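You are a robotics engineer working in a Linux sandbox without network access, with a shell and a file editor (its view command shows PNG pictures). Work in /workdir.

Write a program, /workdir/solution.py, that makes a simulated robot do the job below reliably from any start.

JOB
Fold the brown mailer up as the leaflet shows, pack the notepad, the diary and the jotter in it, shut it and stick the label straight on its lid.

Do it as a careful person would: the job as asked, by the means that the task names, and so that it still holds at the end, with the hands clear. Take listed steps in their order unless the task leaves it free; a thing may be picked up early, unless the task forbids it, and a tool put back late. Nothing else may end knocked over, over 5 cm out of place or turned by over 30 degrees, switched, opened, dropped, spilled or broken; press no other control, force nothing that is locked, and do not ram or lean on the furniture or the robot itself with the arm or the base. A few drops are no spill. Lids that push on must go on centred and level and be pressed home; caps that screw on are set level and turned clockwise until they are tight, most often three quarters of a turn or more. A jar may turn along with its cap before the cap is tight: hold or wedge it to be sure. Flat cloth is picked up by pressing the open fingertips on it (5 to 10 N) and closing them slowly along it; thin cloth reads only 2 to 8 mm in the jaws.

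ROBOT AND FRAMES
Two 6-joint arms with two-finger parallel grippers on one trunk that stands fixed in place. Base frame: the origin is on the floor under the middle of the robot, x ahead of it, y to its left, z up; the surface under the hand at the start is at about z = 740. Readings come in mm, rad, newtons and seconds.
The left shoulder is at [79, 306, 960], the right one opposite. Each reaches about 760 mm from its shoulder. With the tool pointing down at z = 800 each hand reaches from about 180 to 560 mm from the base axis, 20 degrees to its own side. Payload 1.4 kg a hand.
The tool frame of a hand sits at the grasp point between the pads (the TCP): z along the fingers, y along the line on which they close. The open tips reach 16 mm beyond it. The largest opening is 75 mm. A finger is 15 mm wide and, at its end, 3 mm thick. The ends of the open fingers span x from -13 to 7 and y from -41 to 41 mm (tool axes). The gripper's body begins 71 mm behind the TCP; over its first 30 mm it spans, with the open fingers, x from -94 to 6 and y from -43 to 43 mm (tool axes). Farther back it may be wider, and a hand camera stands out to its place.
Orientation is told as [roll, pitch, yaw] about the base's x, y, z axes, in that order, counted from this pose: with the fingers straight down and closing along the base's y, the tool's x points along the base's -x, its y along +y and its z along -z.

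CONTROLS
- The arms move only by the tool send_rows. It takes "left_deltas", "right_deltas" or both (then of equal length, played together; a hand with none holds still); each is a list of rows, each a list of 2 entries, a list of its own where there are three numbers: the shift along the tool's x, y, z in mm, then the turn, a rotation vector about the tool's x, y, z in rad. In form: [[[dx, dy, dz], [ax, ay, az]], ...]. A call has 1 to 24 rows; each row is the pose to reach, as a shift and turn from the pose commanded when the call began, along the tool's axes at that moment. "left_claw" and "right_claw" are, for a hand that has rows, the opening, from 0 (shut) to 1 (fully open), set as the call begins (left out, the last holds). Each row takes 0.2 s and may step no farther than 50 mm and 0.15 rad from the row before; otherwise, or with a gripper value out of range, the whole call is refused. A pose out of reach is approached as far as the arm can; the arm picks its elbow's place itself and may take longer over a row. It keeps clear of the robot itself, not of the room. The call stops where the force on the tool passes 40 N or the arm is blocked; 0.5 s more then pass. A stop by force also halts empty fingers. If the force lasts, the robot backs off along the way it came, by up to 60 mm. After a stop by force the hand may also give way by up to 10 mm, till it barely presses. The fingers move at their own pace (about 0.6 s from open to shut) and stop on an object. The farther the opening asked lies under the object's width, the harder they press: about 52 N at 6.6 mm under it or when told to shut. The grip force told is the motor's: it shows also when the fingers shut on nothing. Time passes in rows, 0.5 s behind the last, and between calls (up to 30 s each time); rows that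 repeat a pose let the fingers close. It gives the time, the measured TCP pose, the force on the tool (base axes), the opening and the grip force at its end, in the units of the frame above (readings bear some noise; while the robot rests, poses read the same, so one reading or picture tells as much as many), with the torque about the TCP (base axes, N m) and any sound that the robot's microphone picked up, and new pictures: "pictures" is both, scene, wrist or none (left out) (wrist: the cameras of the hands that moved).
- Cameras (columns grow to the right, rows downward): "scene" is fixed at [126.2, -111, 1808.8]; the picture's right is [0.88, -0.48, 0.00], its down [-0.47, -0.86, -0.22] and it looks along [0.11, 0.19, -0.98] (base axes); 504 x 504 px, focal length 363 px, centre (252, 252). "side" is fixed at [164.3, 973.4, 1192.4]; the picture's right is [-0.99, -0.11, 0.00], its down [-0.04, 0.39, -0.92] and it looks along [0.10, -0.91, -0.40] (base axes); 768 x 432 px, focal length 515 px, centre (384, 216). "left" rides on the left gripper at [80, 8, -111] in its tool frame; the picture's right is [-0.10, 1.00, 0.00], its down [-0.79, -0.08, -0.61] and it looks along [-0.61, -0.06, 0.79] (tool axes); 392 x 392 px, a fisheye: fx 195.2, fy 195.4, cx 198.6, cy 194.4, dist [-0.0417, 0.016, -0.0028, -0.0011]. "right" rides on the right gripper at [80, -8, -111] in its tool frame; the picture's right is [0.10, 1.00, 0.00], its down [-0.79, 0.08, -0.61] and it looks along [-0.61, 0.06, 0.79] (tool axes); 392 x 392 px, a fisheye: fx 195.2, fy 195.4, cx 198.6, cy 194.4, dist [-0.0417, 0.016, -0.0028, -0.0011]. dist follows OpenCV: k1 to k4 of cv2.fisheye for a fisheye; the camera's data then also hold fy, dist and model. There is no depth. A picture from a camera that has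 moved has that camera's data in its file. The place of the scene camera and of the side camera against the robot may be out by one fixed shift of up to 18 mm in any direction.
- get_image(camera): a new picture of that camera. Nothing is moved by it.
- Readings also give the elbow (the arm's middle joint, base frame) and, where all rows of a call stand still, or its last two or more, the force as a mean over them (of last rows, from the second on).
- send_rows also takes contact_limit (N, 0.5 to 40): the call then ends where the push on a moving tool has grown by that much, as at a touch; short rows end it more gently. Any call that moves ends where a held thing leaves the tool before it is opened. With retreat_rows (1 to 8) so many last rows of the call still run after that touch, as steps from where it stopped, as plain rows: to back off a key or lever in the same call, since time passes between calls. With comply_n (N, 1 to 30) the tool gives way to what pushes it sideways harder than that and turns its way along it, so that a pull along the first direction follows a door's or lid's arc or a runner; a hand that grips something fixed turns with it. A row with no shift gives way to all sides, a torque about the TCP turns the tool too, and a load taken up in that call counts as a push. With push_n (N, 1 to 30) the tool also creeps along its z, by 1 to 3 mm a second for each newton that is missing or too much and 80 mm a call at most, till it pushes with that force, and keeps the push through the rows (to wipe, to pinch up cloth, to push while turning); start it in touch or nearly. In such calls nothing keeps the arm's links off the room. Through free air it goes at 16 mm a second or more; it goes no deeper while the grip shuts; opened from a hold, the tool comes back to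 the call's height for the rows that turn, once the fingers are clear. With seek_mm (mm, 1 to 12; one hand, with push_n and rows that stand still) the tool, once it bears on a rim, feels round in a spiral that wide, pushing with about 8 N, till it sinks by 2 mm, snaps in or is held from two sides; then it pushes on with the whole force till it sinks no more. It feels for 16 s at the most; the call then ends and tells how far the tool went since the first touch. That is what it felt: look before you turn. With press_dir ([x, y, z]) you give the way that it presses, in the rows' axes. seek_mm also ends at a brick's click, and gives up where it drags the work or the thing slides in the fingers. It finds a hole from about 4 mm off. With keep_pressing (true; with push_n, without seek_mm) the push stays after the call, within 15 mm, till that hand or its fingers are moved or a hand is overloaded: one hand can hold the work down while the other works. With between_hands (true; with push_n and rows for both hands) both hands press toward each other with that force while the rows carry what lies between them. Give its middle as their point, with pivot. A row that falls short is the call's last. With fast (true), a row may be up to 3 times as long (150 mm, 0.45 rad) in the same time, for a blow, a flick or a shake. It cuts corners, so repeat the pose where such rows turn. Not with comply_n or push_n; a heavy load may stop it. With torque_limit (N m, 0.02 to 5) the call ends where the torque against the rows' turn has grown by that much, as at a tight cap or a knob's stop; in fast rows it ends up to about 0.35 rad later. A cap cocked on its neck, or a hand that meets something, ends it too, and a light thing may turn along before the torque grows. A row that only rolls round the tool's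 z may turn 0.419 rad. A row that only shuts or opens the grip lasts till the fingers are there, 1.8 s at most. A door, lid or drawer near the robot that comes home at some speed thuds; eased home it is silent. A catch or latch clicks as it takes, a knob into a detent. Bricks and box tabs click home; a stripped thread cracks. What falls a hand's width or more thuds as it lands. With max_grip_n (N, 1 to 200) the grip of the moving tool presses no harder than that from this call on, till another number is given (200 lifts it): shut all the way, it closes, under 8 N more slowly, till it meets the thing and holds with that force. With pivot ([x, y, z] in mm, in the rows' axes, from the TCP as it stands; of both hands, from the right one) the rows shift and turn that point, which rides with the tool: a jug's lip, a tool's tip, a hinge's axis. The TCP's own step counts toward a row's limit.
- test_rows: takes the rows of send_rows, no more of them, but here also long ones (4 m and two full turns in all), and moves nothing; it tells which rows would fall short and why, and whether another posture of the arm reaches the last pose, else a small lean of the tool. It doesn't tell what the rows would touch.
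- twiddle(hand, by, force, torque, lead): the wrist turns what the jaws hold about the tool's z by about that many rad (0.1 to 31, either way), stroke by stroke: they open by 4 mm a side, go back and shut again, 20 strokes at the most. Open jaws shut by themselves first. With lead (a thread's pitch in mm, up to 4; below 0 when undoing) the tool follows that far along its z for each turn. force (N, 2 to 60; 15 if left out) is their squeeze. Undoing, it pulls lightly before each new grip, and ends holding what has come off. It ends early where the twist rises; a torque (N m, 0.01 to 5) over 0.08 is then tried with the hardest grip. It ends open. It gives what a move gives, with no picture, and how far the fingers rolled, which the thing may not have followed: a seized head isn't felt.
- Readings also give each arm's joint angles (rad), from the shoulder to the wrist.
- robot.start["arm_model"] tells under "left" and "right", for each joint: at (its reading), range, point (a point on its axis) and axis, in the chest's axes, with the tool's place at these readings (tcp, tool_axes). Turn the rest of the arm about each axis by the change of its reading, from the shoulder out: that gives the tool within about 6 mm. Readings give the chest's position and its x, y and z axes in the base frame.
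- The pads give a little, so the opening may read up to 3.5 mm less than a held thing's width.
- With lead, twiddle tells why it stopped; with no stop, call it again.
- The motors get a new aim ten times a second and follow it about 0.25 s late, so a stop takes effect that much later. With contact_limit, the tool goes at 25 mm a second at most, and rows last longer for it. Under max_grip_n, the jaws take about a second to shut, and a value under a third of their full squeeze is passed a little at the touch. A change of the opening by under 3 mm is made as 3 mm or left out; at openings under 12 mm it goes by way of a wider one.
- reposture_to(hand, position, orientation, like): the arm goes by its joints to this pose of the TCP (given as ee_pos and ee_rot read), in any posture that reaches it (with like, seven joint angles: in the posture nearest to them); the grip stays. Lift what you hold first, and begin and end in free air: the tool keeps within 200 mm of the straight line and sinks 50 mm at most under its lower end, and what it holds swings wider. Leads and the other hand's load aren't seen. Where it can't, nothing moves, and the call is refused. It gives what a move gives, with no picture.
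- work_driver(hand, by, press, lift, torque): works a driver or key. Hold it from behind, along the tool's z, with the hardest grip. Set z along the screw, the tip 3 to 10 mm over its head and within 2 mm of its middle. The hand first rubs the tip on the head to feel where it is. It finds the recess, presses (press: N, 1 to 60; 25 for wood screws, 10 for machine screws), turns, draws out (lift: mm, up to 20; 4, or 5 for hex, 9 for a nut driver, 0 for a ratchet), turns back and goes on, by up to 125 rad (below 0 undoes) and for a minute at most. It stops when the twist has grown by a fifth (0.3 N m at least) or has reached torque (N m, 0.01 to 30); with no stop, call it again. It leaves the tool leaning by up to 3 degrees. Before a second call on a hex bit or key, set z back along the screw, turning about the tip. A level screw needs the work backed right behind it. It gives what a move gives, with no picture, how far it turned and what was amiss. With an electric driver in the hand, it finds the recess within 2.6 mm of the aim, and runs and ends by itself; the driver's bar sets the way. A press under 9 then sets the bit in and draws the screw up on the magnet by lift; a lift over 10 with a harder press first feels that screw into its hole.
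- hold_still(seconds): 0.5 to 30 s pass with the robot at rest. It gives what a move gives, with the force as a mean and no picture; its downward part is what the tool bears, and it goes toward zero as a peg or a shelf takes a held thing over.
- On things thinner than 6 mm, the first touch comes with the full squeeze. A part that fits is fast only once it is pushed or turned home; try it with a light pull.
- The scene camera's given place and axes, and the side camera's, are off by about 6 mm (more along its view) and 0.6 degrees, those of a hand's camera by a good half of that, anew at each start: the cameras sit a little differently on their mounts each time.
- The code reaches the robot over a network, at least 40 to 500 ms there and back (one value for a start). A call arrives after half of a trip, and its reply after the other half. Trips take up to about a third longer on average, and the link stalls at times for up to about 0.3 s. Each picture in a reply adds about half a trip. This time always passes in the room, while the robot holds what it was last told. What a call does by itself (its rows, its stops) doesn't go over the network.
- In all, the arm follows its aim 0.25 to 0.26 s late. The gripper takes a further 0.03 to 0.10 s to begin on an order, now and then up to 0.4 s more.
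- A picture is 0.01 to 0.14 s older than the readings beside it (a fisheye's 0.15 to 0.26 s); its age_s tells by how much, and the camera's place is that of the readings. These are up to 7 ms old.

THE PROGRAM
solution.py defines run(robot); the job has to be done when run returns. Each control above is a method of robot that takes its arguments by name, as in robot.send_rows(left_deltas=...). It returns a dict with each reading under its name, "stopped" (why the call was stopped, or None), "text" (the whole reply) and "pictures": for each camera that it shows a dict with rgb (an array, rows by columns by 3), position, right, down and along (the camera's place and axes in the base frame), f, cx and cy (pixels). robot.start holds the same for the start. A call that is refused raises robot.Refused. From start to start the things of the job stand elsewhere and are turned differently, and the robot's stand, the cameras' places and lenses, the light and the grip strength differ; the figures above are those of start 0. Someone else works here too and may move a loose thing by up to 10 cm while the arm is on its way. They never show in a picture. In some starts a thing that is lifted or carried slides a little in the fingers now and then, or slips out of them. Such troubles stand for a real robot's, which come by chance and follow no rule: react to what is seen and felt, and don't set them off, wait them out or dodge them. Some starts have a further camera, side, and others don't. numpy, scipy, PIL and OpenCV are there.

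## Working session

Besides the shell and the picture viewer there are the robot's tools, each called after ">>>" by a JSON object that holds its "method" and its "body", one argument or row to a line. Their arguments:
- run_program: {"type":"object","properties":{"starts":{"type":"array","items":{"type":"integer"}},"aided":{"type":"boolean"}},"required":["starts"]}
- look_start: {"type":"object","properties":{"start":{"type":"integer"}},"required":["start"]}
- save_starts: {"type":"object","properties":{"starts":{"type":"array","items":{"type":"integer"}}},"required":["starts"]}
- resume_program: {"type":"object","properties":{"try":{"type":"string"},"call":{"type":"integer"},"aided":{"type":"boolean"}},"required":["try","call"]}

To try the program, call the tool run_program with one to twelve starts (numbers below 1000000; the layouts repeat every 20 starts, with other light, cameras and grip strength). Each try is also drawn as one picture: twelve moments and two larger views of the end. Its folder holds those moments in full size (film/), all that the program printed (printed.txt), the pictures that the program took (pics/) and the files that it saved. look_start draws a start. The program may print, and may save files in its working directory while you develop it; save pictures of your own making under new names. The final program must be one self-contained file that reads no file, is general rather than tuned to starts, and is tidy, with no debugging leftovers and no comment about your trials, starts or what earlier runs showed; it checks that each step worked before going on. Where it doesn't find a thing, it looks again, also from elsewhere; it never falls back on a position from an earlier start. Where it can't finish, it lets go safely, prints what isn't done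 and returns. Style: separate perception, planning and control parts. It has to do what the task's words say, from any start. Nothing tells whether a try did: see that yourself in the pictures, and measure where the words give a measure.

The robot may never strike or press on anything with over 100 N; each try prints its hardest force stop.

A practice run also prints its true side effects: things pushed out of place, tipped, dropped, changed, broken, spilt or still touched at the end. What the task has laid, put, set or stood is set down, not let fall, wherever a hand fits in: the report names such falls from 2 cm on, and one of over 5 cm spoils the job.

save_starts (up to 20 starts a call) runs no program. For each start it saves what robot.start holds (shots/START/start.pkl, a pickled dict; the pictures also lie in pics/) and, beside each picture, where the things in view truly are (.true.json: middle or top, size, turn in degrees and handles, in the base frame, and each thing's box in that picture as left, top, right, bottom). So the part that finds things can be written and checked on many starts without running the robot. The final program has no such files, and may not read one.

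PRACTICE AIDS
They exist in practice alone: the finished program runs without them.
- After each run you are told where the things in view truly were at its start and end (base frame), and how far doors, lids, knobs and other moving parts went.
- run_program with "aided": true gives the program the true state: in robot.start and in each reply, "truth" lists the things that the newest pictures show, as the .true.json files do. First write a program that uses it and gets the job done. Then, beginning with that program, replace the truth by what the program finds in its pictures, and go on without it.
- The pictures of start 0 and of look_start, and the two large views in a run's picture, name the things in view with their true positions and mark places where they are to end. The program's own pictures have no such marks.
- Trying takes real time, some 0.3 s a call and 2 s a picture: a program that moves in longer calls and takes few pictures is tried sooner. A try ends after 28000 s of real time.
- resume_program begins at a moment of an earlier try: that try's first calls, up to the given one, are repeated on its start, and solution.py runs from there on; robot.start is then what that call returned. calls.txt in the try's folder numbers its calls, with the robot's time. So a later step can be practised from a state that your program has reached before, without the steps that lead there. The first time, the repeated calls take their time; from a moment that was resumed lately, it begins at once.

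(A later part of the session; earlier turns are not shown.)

```bash
cd /workdir && ls && wc -l src/*.py && cat src/h_folder.py
```

```text
__pycache__
al.py
build.py
cal11.pkl
cal15.pkl
cal4.pkl
ck.py
clr.py
col.py
dev.py
dry.py
dryall
ed.py
final_168.py
full.py
geo0.py
harness.py
harness_ctx9.py
harness_old.py
ik.py
labels.pkl
lg
lib.py
lib_ctx9.py
lib_old.py
lk.py
mont.py
o1
o2
ov
pics
prof.pkl
q.py
runs
s3.py
shots
solution.py
src
src_bak_129
src_bak_138
src_bak_146
src_bak_148
src_bak_167
src_ctx9
src_old
start0
surveys.pkl
t1.py
t10.py
t11.py
t12.py
t13.py
t14.py
t15.py
t16.py
t17.py
t18.py
t19.py
t2.py
t20.py
t21.py
t22.py
t23.py
t24.py
t25.py
t26.py
t27.py
t28.py
t29.py
t3.py
t30.py
t31.py
t32.py
t33.py
t34.py
t35.py
t36.py
t37.py
t38.py
t39.py
t4.py
t40.py
t41.py
t42.py
t43.py
t44.py
t45.py
t5.py
t50.py
t51.out
t51.py
t52.py
t53.py
t54.py
t55.py
t56.py
t57.py
t58.py
t6.py
t60.py
t61.py
t62.py
t63.py
t64.py
t7.py
t70.py
t71.py
t72.py
t73.py
t8.py
t9.py
tf.py
tl.py
v
   200 src/a_geometry.py
   150 src/b_arm.py
   204 src/c_vision.py
   329 src/d_scene.py
   269 src/e_planning.py
   215 src/f_control.py
   280 src/g_worker.py
   509 src/h_folder.py
   132 src/i_packer.py
   123 src/j_lid.py
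   136 src/k_label.py
    47 src/l_run.py
  2594 total


SPLAYED_EAR = -41.0     # the angle to which the table bends the front ears back when their wall is overfolded


class BoxFolder(Worker):
    """Folds the flat blank up into an open box.

    A crease keeps only about half of the angle that it is bent by, so the panels are overfolded, and one hand
    holds the box while the other works.
    """

    def place_blank(self, tolerances=((10, 4), (10, 4), (12, 5), (16, 7), (20, 10))):
        """Drag the blank until it stands where its walls are raised, closely if that can be had."""
        stations = Stations(self.scene)
        for tolerance in tolerances:
            if self.stands_at(stations.raising, *tolerance):
                return
            self.drag(stations.route(self.box), (np.clip(350 - self.box.p[0], 0, 40), 145, CARD))
        raise Failed("the blank does not slide into place")

    def keep_in_place(self):
        self.place_blank([(30, 12)] * 3)

    def raise_back_wall(self):
        def attempt():
            self.fold("left wing", 9, LEFT, lambda: self.pry_wing(LEFT), {"left wing": 12}, tries=5)
            self.swing_lid_up(LEFT)

        self.fold("back", 32, LEFT, attempt, {"back": 45, "left wing": 14, "lid": 0})

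    def raise_front_wall(self):
        def attempt():
            if not self.folds["tilt"]:
                self.keep_in_place()
            self.tip_back(LEFT)
            self.folds["tilt"] = likely = self.folds["back"] - 2
            self.scene.locate()
            self.folds["tilt"] = (self.folds["tilt"] + likely) / 2
            self.catch_front_wall(RIGHT)
            self.bend_front_wall(RIGHT, Stations(self.scene).folding)

        def raised():
            return self.folds["front"] > 40 and self.folds["tilt"] < 15

        if not raised():
            self.repeat("the front wall does not stay up", RIGHT, attempt, raised, {"front": 52, "tilt": 0})
        self.folds.update({f"{hand} front ear": SPLAYED_EAR for hand in HANDS})
        self.fold("front", 74, LEFT, lambda: self.overfold_front_wall(LEFT), {"front": 85}, tries=2)

    def fold_ears(self):
        def attempt():
            if hand == LEFT:
                self.hold_down(RIGHT)
            else:
                self.hold_front_wall(LEFT)
            self.fold_ear(hand, wall)

        for hand in HANDS:
            for wall in ("front", "back"):
                self.fold(f"{hand} {wall} ear", 60, hand, attempt, {f"{hand} {wall} ear": 88, wall: self.folds[wall]})

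    def fold_right_wall(self):
        station, watched = Stations(self.scene).folding, ("back", "left wing")
        if "right outer" not in self.scene.locked:
            if not self.stands_at(station, 30, 14):
                self.hold_front_wall(LEFT)
                self.carry(LEFT, station)
                self.scene.locate()
            if not self.flap_is_up(RIGHT):
                self.repeat("the right flap does not stay up", RIGHT, lambda: self.raise_side(RIGHT),
                            lambda: self.flap_is_up(RIGHT), {"right outer": 40, "back": self.folds["back"]})
            self.hold_floor(RIGHT)
            if self.pinches(LEFT):
                self.let_go(LEFT)
            self.travel(LEFT, self.aim(LEFT, (-30, 180, 170), (-45, 10, 40)))
            self.scene.locate({name: self.folds[name] for name in watched})
            self.repeat("the lid is not caught", LEFT, lambda: self.take_lid(LEFT), lambda: self.folds["back"] > 78
                        and self.pinches(LEFT), {"back": 88, "lid": 2, "left wing": 3})
            self.steady_lid(LEFT)
            self.lift_off([RIGHT], 120)
            self.beside_flap(RIGHT)
            self.steady_lid(LEFT)
            self.lock_side(RIGHT, 5)
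            self.press([RIGHT], 10)
            self.release_lid(LEFT)
        self.scene.locate({"back": 85, "left wing": 0})

    def fold_left_wall(self):
        stations = Stations(self.scene)
        self.hold_side_wall(RIGHT)
        if "left outer" not in self.scene.locked:
            if self.flap_is_up(LEFT):
                self.press([RIGHT], 20)
                self.beside_flap(LEFT)
            else:
                self.under_flap(LEFT, stations.rolling)
            self.lock_side(LEFT, 0)
            self.let_go(LEFT, 30, 80)
            self.scene.locate({"back": 90})
        self.carry(RIGHT, stations.packing)
        watched = {f"{hand} {crease}": LOCKED_SIDE[crease] for hand in HANDS for crease in ("outer", "inner")}
        self.scene.locate(watched)
        if min(self.folds[name] for name in watched) < 80:
            raise Failed("a side wall has sprung open")
        self.scene.lock({"front": 90.0, "back": 90.0, **watched})

    def start_over(self, creases):
        """A lid that is let go would push the box away by the hand, so the floor is held meanwhile."""
        if self.pinches(LEFT) and self.here(LEFT)[0] > 20:
            with suppress(Blocked):
                self.back_off(RIGHT)
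                self.hold_floor(RIGHT)
                self.release_lid(LEFT)
        super().start_over(creases)

    # ---- Back wall -----------------------------------------------------------

    def pry_wing(self, hand):
        """Lift the lid's wing off the table by the friction of one fingertip pushed against its edge."""
        rig, holder, turn = self.rig, OTHER[hand], (0, 5, 15)
        radius, preload, out, up = 48.5, 9.0, vec(0, 1, 0), vec(0, 0, 1)
        self.keep_in_place()
        held = (0, 10, 20) + vec(0, 1, 1) * np.interp(self.box.p[1], (40, 130), (0, 12))
        rig.move({holder: self.aim(holder, (165, 50, 50), held),
                  hand: self.aim(hand, (180, 160, 50), turn, point=OUTER_PAD)}, claws={hand: FULL_OPENING, holder: 0}, rest=1)
        self.hold(holder, (165, 50, CARD), held, 22)
        self.scene.locate()
        self.touch({hand: self.aim(hand, (180, 152, 0), turn, point=OUTER_PAD)})
        start = self.here(hand)
        start[1] = 144
        rig.move(self.braced(hand, [self.aim(hand, start, turn, -push * out - 3.5 * up, OUTER_PAD) for push in (5, 5, preload)]),
                 speed=10, rest=1)
        crease, aims = self.here(hand) - radius * out, []
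        for rise in np.r_[0, 0, np.cumsum(np.minimum(np.linspace(0.8, 5, 40), 3.0))][:25]:
            _, radial, tangent = rx(min(np.degrees(rise / radius), 55)).T
            aims.append(self.aim(hand, crease + radius * radial, turn,
                                 -preload * radial + 2 * min(rise / 6, 1) * tangent, OUTER_PAD))
        rig.move(self.braced(hand, aims))
        away = self.aim(hand, crease + (radius + 18) * radial, turn, point=OUTER_PAD)
        rig.move(self.braced(hand, [aims[-1].relaxed(), away]), speed=100)
        self.lift_off([holder], 60)

    def on_lid(self, hand, angle, radius, v, turn, moment=0.0, gap=1.5, point=TIP, roll=False):
        """A fingertip on the lid's outer face while the back wall stands at this angle; the hand may roll with it."""
        radial, _, tangent = ry(-angle).T
        aim = self.aim(hand, vec(59, v, CARD / 2) + radius * radial - gap * tangent, turn, moment / radius * tangent, point)
        aim.R = aim.R @ rz(roll * SIDE[hand] * min(angle, 90))
        return aim

    def swing_lid_up(self, hand):
        """Slip a finger under the raised wing and on under the lid, and swing lid and back wall up together."""
        rig, holder, flat, held = self.rig, OTHER[hand], (0, 0, 60), (-90, 22, 25)
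        self.keep_in_place()
        spot = max(-42, 295 - self.box.p[0]), 0
        rig.move({hand: self.aim(hand, (185, 165, 40), flat, point=OUTER_PAD), holder: self.aim(holder, (*spot, 50), held)},
                 claws={hand: FULL_OPENING, holder: 0})
        self.hold(holder, (*spot, CARD), held, 22)
        rig.move({hand: [self.aim(hand, place, flat, point=OUTER_PAD) for place in ((185, 160, 6), (185, 135, 5))]}, speed=50)
        rig.move(self.braced(hand, [self.aim(hand, (185, v, 5), flat, force, OUTER_PAD) for v, force in (
            (115, (0, -2, 1)), (98, (0, -2.5, 1.5)), (82, (0, -2.5, 1.5)))]), speed=30, rest=1)
        rig.move(self.braced(hand, [
            self.on_lid(hand, angle, radius, v, flat, moment, point=OUTER_PAD, roll=True) for angle, radius, moment, v in (
                (8, 125, 250, 82), (15, 123, 400, 82), (30, 120, 420, 82), (45, 118, 420, 82), (60, 116, 420, 82),
                (75, 116, 420, 82), (90, 116, 400, 82), (107, 116, 380, 82), (90, 120, 200, 82), (70, 124, 50, 82),
                (50, 128, 0, 82), (42, 128, 0, 175))]), speed=100, rest=1)
        self.lift_off([holder], 60)

    # ---- Front wall ----------------------------------------------------------

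    def wall(self, name, angle, tilt=0.0):
        """The frame in which the front or back wall, at this crease angle, stands upright."""
        return panel_poses({name: angle}, tipped(self.box, tilt))[name] @ panel_poses({name: 90})[name].inv()

    def tip_back(self, hand):
        """Press the raised lid down, so that the floor and the front wall rise off the table."""
        turn = (-90, 25, 35)
        self.rig.move({hand: [self.aim(hand, (60, 200, 160), (-45, 10, 45)), self.aim(hand, (0, 170, 175), turn),
                              self.aim(hand, (10, 60, 175), turn)],
                       OTHER[hand]: self.aim(OTHER[hand], (-50, 260, 170), (-90, 20, 15))})
        self.rig.move({hand: [self.on_lid(hand, angle, 175, 60, turn, gap=-4) for angle in (85, 68, 50, 35, 22)]},
                      speed=120, rest=1)

    def catch_front_wall(self, hand):
        frame, turn = self.wall("front", self.folds["front"], self.folds["tilt"]), (-90, -10, 20)
        self.rig.move({hand: self.aim(hand, (-59, 70, 85), turn, frame=frame)}, claws={hand: 52})
        self.rig.move({hand: self.aim(hand, (-59, 60, 34), turn, frame=frame)}, speed=80, rest=1)
        self.rig.grip(hand, 0, 8, max_grip_n=30)
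        if not self.pinches(hand):
            raise Blocked("the front wall is not caught")

    def bend_front_wall(self, hand, goal):
        """Crease the pinched front wall by pressing the floor back onto the table, and take the blank to the goal."""
        rig, other, turn, tilt = self.rig, OTHER[hand], (-90, 0, 20), self.folds["tilt"]
        rig.move({other: [self.by(other, rig[other].aim, (0, 60, 40)), self.aim(other, (60, 250, 150), (-60, 10, 40))]})
        rig.move({hand: [self.aim(hand, (-59, 60, 34), (-90, -10 * (1 - s), 20), (0, 0, -2 - 5 * s),
                                  frame=self.wall("front", 100 * s, tilt * (1 - s))) for s in (0.4, 0.7, 1.0)]}, speed=80, rest=1)
        self.scene.locate({"front": 99, "tilt": 0})
        grip = vec(-59, *self.here(hand)[1:])
        rig.move({hand: [self.aim(hand, grip + (0, 0, 2), turn, frame=self.box.toward(goal, s)) for s in (0, 0.5, 1)]
                  + [self.aim(hand, grip, turn, (0, 0, -3), frame=goal)]}, speed=80, rest=1)
        self.scene.box = goal
        self.scene.locate({"front": 90})
        rig.move({hand: self.aim(hand, grip, turn, (0, 0, -2), frame=self.wall("front", 60))})
        self.let_go(hand)

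    def hold_down(self, hand):
        """Keep a fingertip pressed on the floor, clear of the front wall's swing."""
        turn = (-90, 0, 42)
        if not self.rig[hand].aim.force.any():
            self.travel(hand, self.aim(hand, (-10, 80, 100), turn), claws={hand: 0})
            self.rig.move({hand: self.aim(hand, (25, 55, 50), turn)})
            self.hold(hand, (25, 55, CARD), turn, 18)

    def shove(self, hand, shift):
        """Slide the box by the fingertip that holds it down."""
        self.press([hand], 6)
        self.slide({hand: [self.rig[hand].aim.place + shift]})
        self.press([hand], 18)
        self.scene.box = Pose(shift) @ self.box
        self.scene.locate()

    def overfold_front_wall(self, hand):
        """Press the front wall nearly flat, so that it springs back to upright; the other hand stays on the floor."""
        rig = self.rig

        def on(angle, moment=0.0, gap=2.0, turn=(0, 0, 25)):
            backward, _, tangent = ry(angle).T
            radius = np.interp(angle, (110, 145), (40, 46))
            return self.aim(hand, vec(-59, 24, CARD / 2) - radius * backward - gap * tangent, turn,
                            moment / radius * (tangent + np.interp(angle, (115, 145), (0.3, 0.18)) * backward))

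        under = (-85, 25, 25)
        self.hold_down(OTHER[hand])
        rig.move({hand: self.aim(hand, (-80, 130, 150), (-45, 10, 25))}, claws={hand: 0})
        for _ in range(3):
            rig.move({hand: [self.aim(hand, place, under) for place in ((-112, 44, 100), (-112, 24, 26))]})
            rig.move(self.braced(hand, [on(*step) for step in (
                (48, 0, 14, under), (62, 50, 6, under), (80, 180, 5, (-85, 20, 25)), (98, 260, 5, (-60, 10, 25)),
                (115, 320, 5, (-25, 0, 25)), (132, 420, 4))]), speed=80, rest=1)
            rig.move(self.braced(hand, [on(*step) for step in ((145, 750), (157, 1050), (164, 1300))]), speed=80, rest=2)
            slipped = self.here(hand)[0] < -32
            rig.move(self.braced(hand, [on(*step) for step in (
                (160, 600), (145, 400, 3), (125, 250, 5), (105, 80, 10), (90, 0, 25), (90, 0, 45))]), speed=80)
            rig.move({hand: self.aim(hand, (-100, 90, 100), (20, 0, 15))})
            if not slipped:
                break
            self.scene.locate()

    def on_front_wall(self, hand, angle, force=NO_FORCE, rise=0.0, at=(36, 34)):
        return self.aim(hand, (-59, at[0], at[1] + rise), (-90, 0, 42), force, frame=self.wall("front", angle))

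    def hold_front_wall(self, hand):
        """Keep the front wall pinched upright; the other hand steadies the floor until it is."""
        other = OTHER[hand]
        if not self.pinches(hand):
            self.hold_down(other)
            if self.box.p[0] < 345:
                self.shove(other, vec(375 - self.box.p[0], 0, 0))
            self.repeat("the front wall is not caught", hand, lambda: self.take_front_wall(hand),
                        lambda: self.pinches(hand), {"front": 90})
            self.lift_off([other], 90)
            self.rig.move({other: self.aim(other, (-40, 200, 130), (20, 5, 20))})
            self.scene.locate({"back": self.folds["back"]})

    def take_front_wall(self, hand):
        rig, angle = self.rig, self.folds["front"]
        rig.move({hand: [self.aim(hand, (-40, 130, 130), (-45, 10, 35)), self.on_front_wall(hand, angle, rise=50)]},
                 claws={hand: 30})
        rig.move({hand: self.on_front_wall(hand, angle)}, speed=80, rest=1)
        rig.grip(hand, 0, 7, max_grip_n=45)
        rig.move({hand: [self.on_front_wall(hand, angle, (0, 0, -8)), self.on_front_wall(hand, 90, (0, 0, -8))]}, rest=1)

    # ---- Ears ----------------------------------------------------------------

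    def on_ear(self, hand, wall, angle, push=0.0):
        """A fingertip on the outer face of the ear of the front or back wall."""
        s, t = (1 if wall == "back" else -1), np.radians(angle)
        radial, tangent = vec(-s * np.sin(t), np.cos(t), 0), vec(-s * np.cos(t), -np.sin(t), 0)
        lean = self.box.inv() @ self.wall(wall, self.folds[wall] - np.interp(angle, (90, 170), (0, 3.5 + 3.5 * s)))
        if wall == "back":
            turn = (0, np.interp(angle, (0, 95, 120), (10, 20, 22)), np.interp(angle, (20, 70, 160), (45, 38, 15)))
            gap = np.interp(angle, (0, 90, 150), (6, 2, 6))
        else:
            turn = (50, np.interp(angle, (-40, 0), (0, 5)), np.interp(angle, (-40, 95), (10, 25)))
            gap = 5
        return self.aim(hand, lean(vec(59 * s, 105, 32) + 39 * radial - gap * tangent), turn, push * lean.R @ tangent)

    def fold_ear(self, hand, wall):
        start = 0.0 if wall == "back" else SPLAYED_EAR
        if wall == "back":
            lean = self.box.inv() @ self.wall(wall, self.folds[wall])
            behind = [np.maximum(lean(place), (0, 0, 5.5)) for place in ((80, 144, 76), (78, 144, 40))]
            behind = [self.aim(hand, place, (0, 12, 45)) for place in behind]
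            approach = [self.by(hand, behind[0], shift) for shift in ((-10, 45, 110), (0, 36, 36))]
        else:
            behind = [self.on_ear(hand, wall, start - 22)]
            approach = [self.by(hand, behind[0], (0, 0, 70))]
        swing = [self.on_ear(hand, wall, angle, np.interp(angle - start, (0, 30, 100, 170), (0, 1.0, 1.6, 2.2)))
                 for angle in np.linspace(start, 176 if wall == "back" else 160, 9)]
        self.rig.move({hand: approach}, claws={hand: 0})
        self.rig.move({hand: behind + swing}, speed=100, rest=1)
        back = [self.on_ear(hand, wall, angle) for angle in (145, 125, 105, 85, 65)]
        self.rig.move({hand: back + [self.by(hand, back[-1], (0, 30, 70))]}, speed=100, rest=1)

    # ---- Side walls ----------------------------------------------------------

    def on_side(self, hand, angles, radius, u, turn, moment=0.0, drag=0.0, gap=4.5, point=TIP):
        """A fingertip on the inner wall's outer face, at the angles of the side's three creases."""
        place = vec(u, 108.2, CARD / 2)
        for angle, length in zip(np.cumsum(angles), (58.1, 6.9, radius)):
            _, radial, tangent = rx(angle).T
            place = place + length * radial
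        force = moment / (radius + (65 if angles[1] < 10 else 7)) * (tangent + drag * radial)
        return self.aim(hand, place - gap * tangent, turn, force, point)

    def raise_side(self, hand):
        """The other hand lifts the box by its front wall, so that a finger gets under the side flap and swings it up."""
        rig, holder, low = self.rig, OTHER[hand], (0, 8, 37)
        self.hold_front_wall(holder)
        at = self.here(holder)[1:]
        rig.move({holder: self.on_front_wall(holder, 90, at=at)})
        rig.move({hand: [self.aim(hand, (-30, 240, 130), low), self.aim(hand, (-30, 240, 48), low)],
                  holder: self.on_front_wall(holder, 90, (0, 0, 1), rise=75, at=at)}, speed=120, rest=1)
        rig.move({hand: self.aim(hand, (-30, 196, 46), low)}, speed=80)
        swing = [self.on_side(hand, (angle, 0, 0), 34, u, turn, moment) for angle, u, turn, moment in (
            (30, -28, low, 200), (45, -24, low, 220), (65, -20, (0, 14, 40), 260), (88, -15, (0, 20, 35), 330))]
        rig.move({hand: swing[0], holder: self.on_front_wall(holder, 90, rise=-1, at=at)}, speed=80)
        rig.move({hand: swing[0], holder: self.on_front_wall(holder, 90, (0, 0, -18), at=at)}, rest=1)
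        rig.move(self.braced(hand, swing), speed=100, rest=1)
        away = [self.aim(hand, (-22, 235, 85), low), self.aim(hand, (-22, 220, 170), low)]
        rig.move(self.braced(hand, [aim.relaxed() for aim in swing[:0:-1]] + away), rest=1)

    def hold_floor(self, hand):
        turn = (0, 28, 20)
        self.rig.move({hand: [self.aim(hand, (-15, 130, 140), turn), self.aim(hand, (-11, 50, 90), turn)]}, claws={hand: 0})
        self.hold(hand, (-11, 50, CARD), turn, 18)

    def astride_lid(self, hand, angle, radius, v, opening, force=NO_FORCE):
        """The fork about the lid's side edge, its rear finger at the lid's outer face."""
        aim = self.on_lid(hand, angle, radius, v, (0, 0, 60), point=fingertip(opening), roll=True)
        slant = np.interp(self.box.p[1], (30, 150), (0, 22)) * np.interp(angle, (30, 85), (1, 0))
        return Aim(aim.place, rz(slant) @ aim.R, self.box.R @ force, aim.point)

    def take_lid(self, hand):
        """Pinch the lid from the side and hold the back wall upright by it; its raised wing must fit in the fork."""
        rig, start = self.rig, self.folds["back"] - 9
        wide = np.interp(self.folds[f"{hand} wing"], (16, 34), (56, FULL_OPENING))
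        rig.move({hand: [self.aim(hand, (60, 200, 170), (-30, 0, 50)), self.astride_lid(hand, start, 122, 175, wide)]},
                 claws={hand: wide})
        rig.move({hand: self.astride_lid(hand, start, 120, 80, wide)}, speed=100)
        rig.move(self.braced(hand, [self.astride_lid(hand, angle, 108, 80, wide, push * ry(-angle)[:, 2])
                                    for angle, push in ((start + 12, 0.5), (75, 2), (90, 3))]), speed=100)
        rig.move({hand: [self.astride_lid(hand, 90, 108, 80, opening, (-3, 0, 0)) for opening in (wide / 2, 3)]},
                 claws={hand: 0}, rest=5, max_grip_n=50)
        if not self.pinches(hand) or self.here(hand)[1] > 95:
            raise Blocked("the lid is not caught")
        rig.move({hand: self.astride_lid(hand, 90, 108, 80, 3, (-5, 0, -22))}, rest=1)

    def steady_lid(self, hand):
        """Keep the back wall from leaning outward; that would lift its ear under the side wall's top."""
        lag = self.here(hand)[0] - 56
        if lag > 1.5:
            self.rig.move({hand: self.by(hand, self.rig[hand].aim, (-lag, 0, 0))}, speed=40, rest=1)

    def release_lid(self, hand):
        """Let the lid go, and on the way out bend its raised wing back out of the side flap's way."""
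        rig = self.rig
        rig.move({hand: rig[hand].aim.relaxed()}, rest=1)
        rig.grip(hand, 40)
        aim = rig[hand].aim
        rig.move({hand: [self.by(hand, aim, shift) for shift in ((0, 48, 10), (42, 48, 10), (42, 80, 10))]
                  + [self.aim(hand, (60, 190, 150), (-45, 10, 45))]}, speed=100, rest=1)

    def beside_flap(self, hand):
        """Bring the fingertips to the outer side of the raised flap, and see on the way how it stands."""
        turn = (0, 10, 42)
        self.rig.move({hand: [self.aim(hand, place, turn) for place in ((-25, 200, 150), (-15, 228, 95))]}, claws={hand: 0})
        self.scene.locate({f"{hand} outer": self.folds[f"{hand} outer"]})
        self.rig.move({hand: self.aim(hand, (-12, 218, np.interp(self.curl(hand), (20, 90), (64, 120))), turn)})

    def curl(self, hand):
        """By how much the inner wall is already rolled against the outer one."""
        return self.folds[f"{hand} top"] + self.folds[f"{hand} inner"]

    def flap_is_up(self, hand):
        """Whether a fingertip can get at the flap's outer face."""
        return self.folds[f"{hand} outer"] + self.curl(hand) / 3 > 25

    def side_stands(self, hand):
        return self.folds[f"{hand} outer"] > 80 and self.curl(hand) > 160

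    def lock_side(self, hand, pull):
        """Roll the side flap over the ears, click its tabs into the floor and keep hold of it.

        A click may go unheard, so a wall that has been levered in also counts as locked if it then stands by itself.
        """
        upright = (0, np.interp(self.box.p[0], (372, 390), (22, 30)), 0)
        for _ in range(3):
            clicks, before = self.rig.clicks + 2, {crease: self.folds[crease] for crease in on_the(hand, SPRUNG_SIDE)}
            try:
                if self.side_stands(hand):
                    self.hold_side_wall(hand)
                elif self.curl(hand) < 50:
                    self.roll_side(hand, upright, pull)
                else:
                    self.fork_side(hand, upright, pull)
                levered = self.lever_in(hand, upright, clicks)
                heard = levered and self.rig.clicks >= clicks
                if not heard:
                    self.leave_side(hand, upright)
            except Blocked:
                levered = heard = False
                self.back_off(hand)
            if not heard:
                self.scene.locate(before, on_the(hand, STANDING_SIDE), on_the(hand, SPRUNG_SIDE))
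            if heard or levered and self.side_stands(hand):
                self.scene.lock(on_the(hand, LOCKED_SIDE))
                return self.hold_side_wall(hand)
            self.beside_flap(hand)
        raise Failed(f"the {hand} wall does not click into the floor")

    def roll_side(self, hand, upright, pull):
        """Swing the flap up and roll its inner wall over the ears with one finger, the other waiting outside."""
        rig, finger, start, lean = self.rig, fingertip(-60), self.folds[f"{hand} outer"], upright[1]

        def on(angles, radius, turn, *push, point=finger):
            outer, top, inner = angles
            curl = max(self.curl(hand), top + inner)
            top = min(curl - inner, 90)
            return self.on_side(hand, (max(outer, start), top, curl - top), radius, -12, turn, *push, point=point)

        rig.move(self.braced(hand, [on((0, 0, 0), 42, (0, 10, 42), 60, point=TIP),
                                    on((62, 0, 0), 30, (0, 20, 42), 180, point=TIP)], 0.6, pull), speed=80)
        rig.move(self.braced(hand, [on((88, 3, 3), 22, (0, 28, 35), 300, 0, 4.5)], 0.6, pull), claws={hand: 60}, rest=1)
        rig.move(self.braced(hand, [
            on((90, 25, 12), 22, (0, lean, 25), 220, 0.3, 4), on((90, 50, 14), 22, (0, lean, 15), 240, 0.3, 3),
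            on((90, 75, 16), 20, (0, lean, 5), 250, 0.4, 2), on((90, 90, 20), 18, upright, 260, 0.4, 1.5),
            self.aim(hand, (-8, 75, 32), upright, (0, 2, -3), finger), self.aim(hand, (-8, 76, 25), upright, (0, 2, -2), finger)],
            0.6, pull), speed=50, rest=1)

    def fork_side(self, hand, upright, pull):
        """Take a flap that is curled already in the open fork: one finger raises it, the other rolls it down inside."""
        rig, start, narrow = self.rig, max(self.folds[f"{hand} outer"], 20), 42

        def on(angle, push, opening=FULL_OPENING, turn=(0, 15, 42), radius=44, down=0.0):
            _, radial, tangent = rx(angle).T
            return self.aim(hand, vec(-12, 108.2, CARD / 2) + radius * radial - 3 * tangent, turn,
                            push * tangent - (0, 0, down), fingertip(opening))

        under = on(start - 12, 0)
        rig.move({hand: [self.by(hand, under, (0, 45, 50)), under]}, claws={hand: FULL_OPENING}, speed=100)
        rig.move(self.braced(hand, [on(angle, 5) for angle in np.linspace(start, 90, 4)], 0.6, pull), speed=80, rest=1)
        rig.move(self.braced(hand, [on(90, 5, narrow)], 0.6, pull), claws={hand: narrow}, rest=2)
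        rig.move(self.braced(hand, [on(90, 4, narrow, upright, 40, 3), on(90, 2, narrow, upright, 24, 3)], 0.6, pull),
                 speed=50, rest=1)

    def lever_in(self, hand, upright, clicks):
        """Squeeze the rolled wall and lean the hand over it, which shears the tabs down into their slots.

        If they have overshot the slots, a swing from the opposite lean sweeps them along the floor till they drop in.
        Tells whether the wall was in the fingers.
        """
        rig = self.rig

        def leaning(lean, place, force=NO_FORCE):
            return self.aim(hand, place - vec(0, 0.5, 0) * max(lean, 0), (*upright[:2], lean), force)

        rig.move({hand: leaning(0, (-8, 105, 22))}, claws={hand: 0}, rest=5, max_grip_n=200)
        if not self.pinches(hand, 3):
            return False
        grip = self.here(hand)
        for lean in (0, -16, -23):
            if not lean or rig.clicks < clicks:
                rig.move({hand: leaning(lean, grip, (0, 0, -16))}, rest=2)
        for start in (18, 22, 22):
            if rig.clicks < clicks:
                self.press([hand], 2)
                rig.move({hand: leaning(start, (-4, 108, 28))}, claws={hand: 23}, rest=1)
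                rig.grip(hand, 0, 5)
            for leans in ((start, 2), (-16,)):
                if rig.clicks < clicks:
                    rig.move({hand: [leaning(lean, grip, (3, 0, -16)) for lean in leans]}, rest=2)
        return True

    def leave_side(self, hand, upright):
        """Let the rolled wall go without drawing its tabs up."""
        rig = self.rig
        self.press([hand], 2)
        rig.grip(hand, rig[hand].width + 18)
        rig.move({hand: [self.aim(hand, place, upright) for place in ((-8, 104, 25), (-22, 103, 78), (-35, 130, 130))]},
                 speed=100, rest=1)

    def under_flap(self, hand, goal):
        """The other hand tilts the box by its finished wall, so that a finger gets under the flat flap."""
        rig, holder, low, turn = self.rig, OTHER[hand], (0, 10, 45), (0, 25, 0)
        grip = self.here(holder)

        def held(roll, force=NO_FORCE):
            frame = self.box @ about(vec(0, -110 * SIDE[hand], 0), rx(SIDE[hand] * roll))
            return self.aim(holder, grip, turn, force, frame=frame)

        rig.move({holder: held(0)})
        self.scene.box = goal
        rig.move({holder: [held(0, (0, 0, -2)), held(15, (0, 0, -4))],
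                  hand: [self.aim(hand, (-12, 250, 150), low), self.aim(hand, (-12, 245, 50), low)]}, claws={hand: 0}, rest=1)
        rig.move({hand: self.aim(hand, (-12, 198, 46), low)}, speed=80)
        rig.move({hand: self.on_side(hand, (30, 0, 0), 34, -12, low, 200), holder: held(0, (0, 0, -20))}, speed=60, rest=1)
        self.folds[f"{hand} outer"] = 30.0
```

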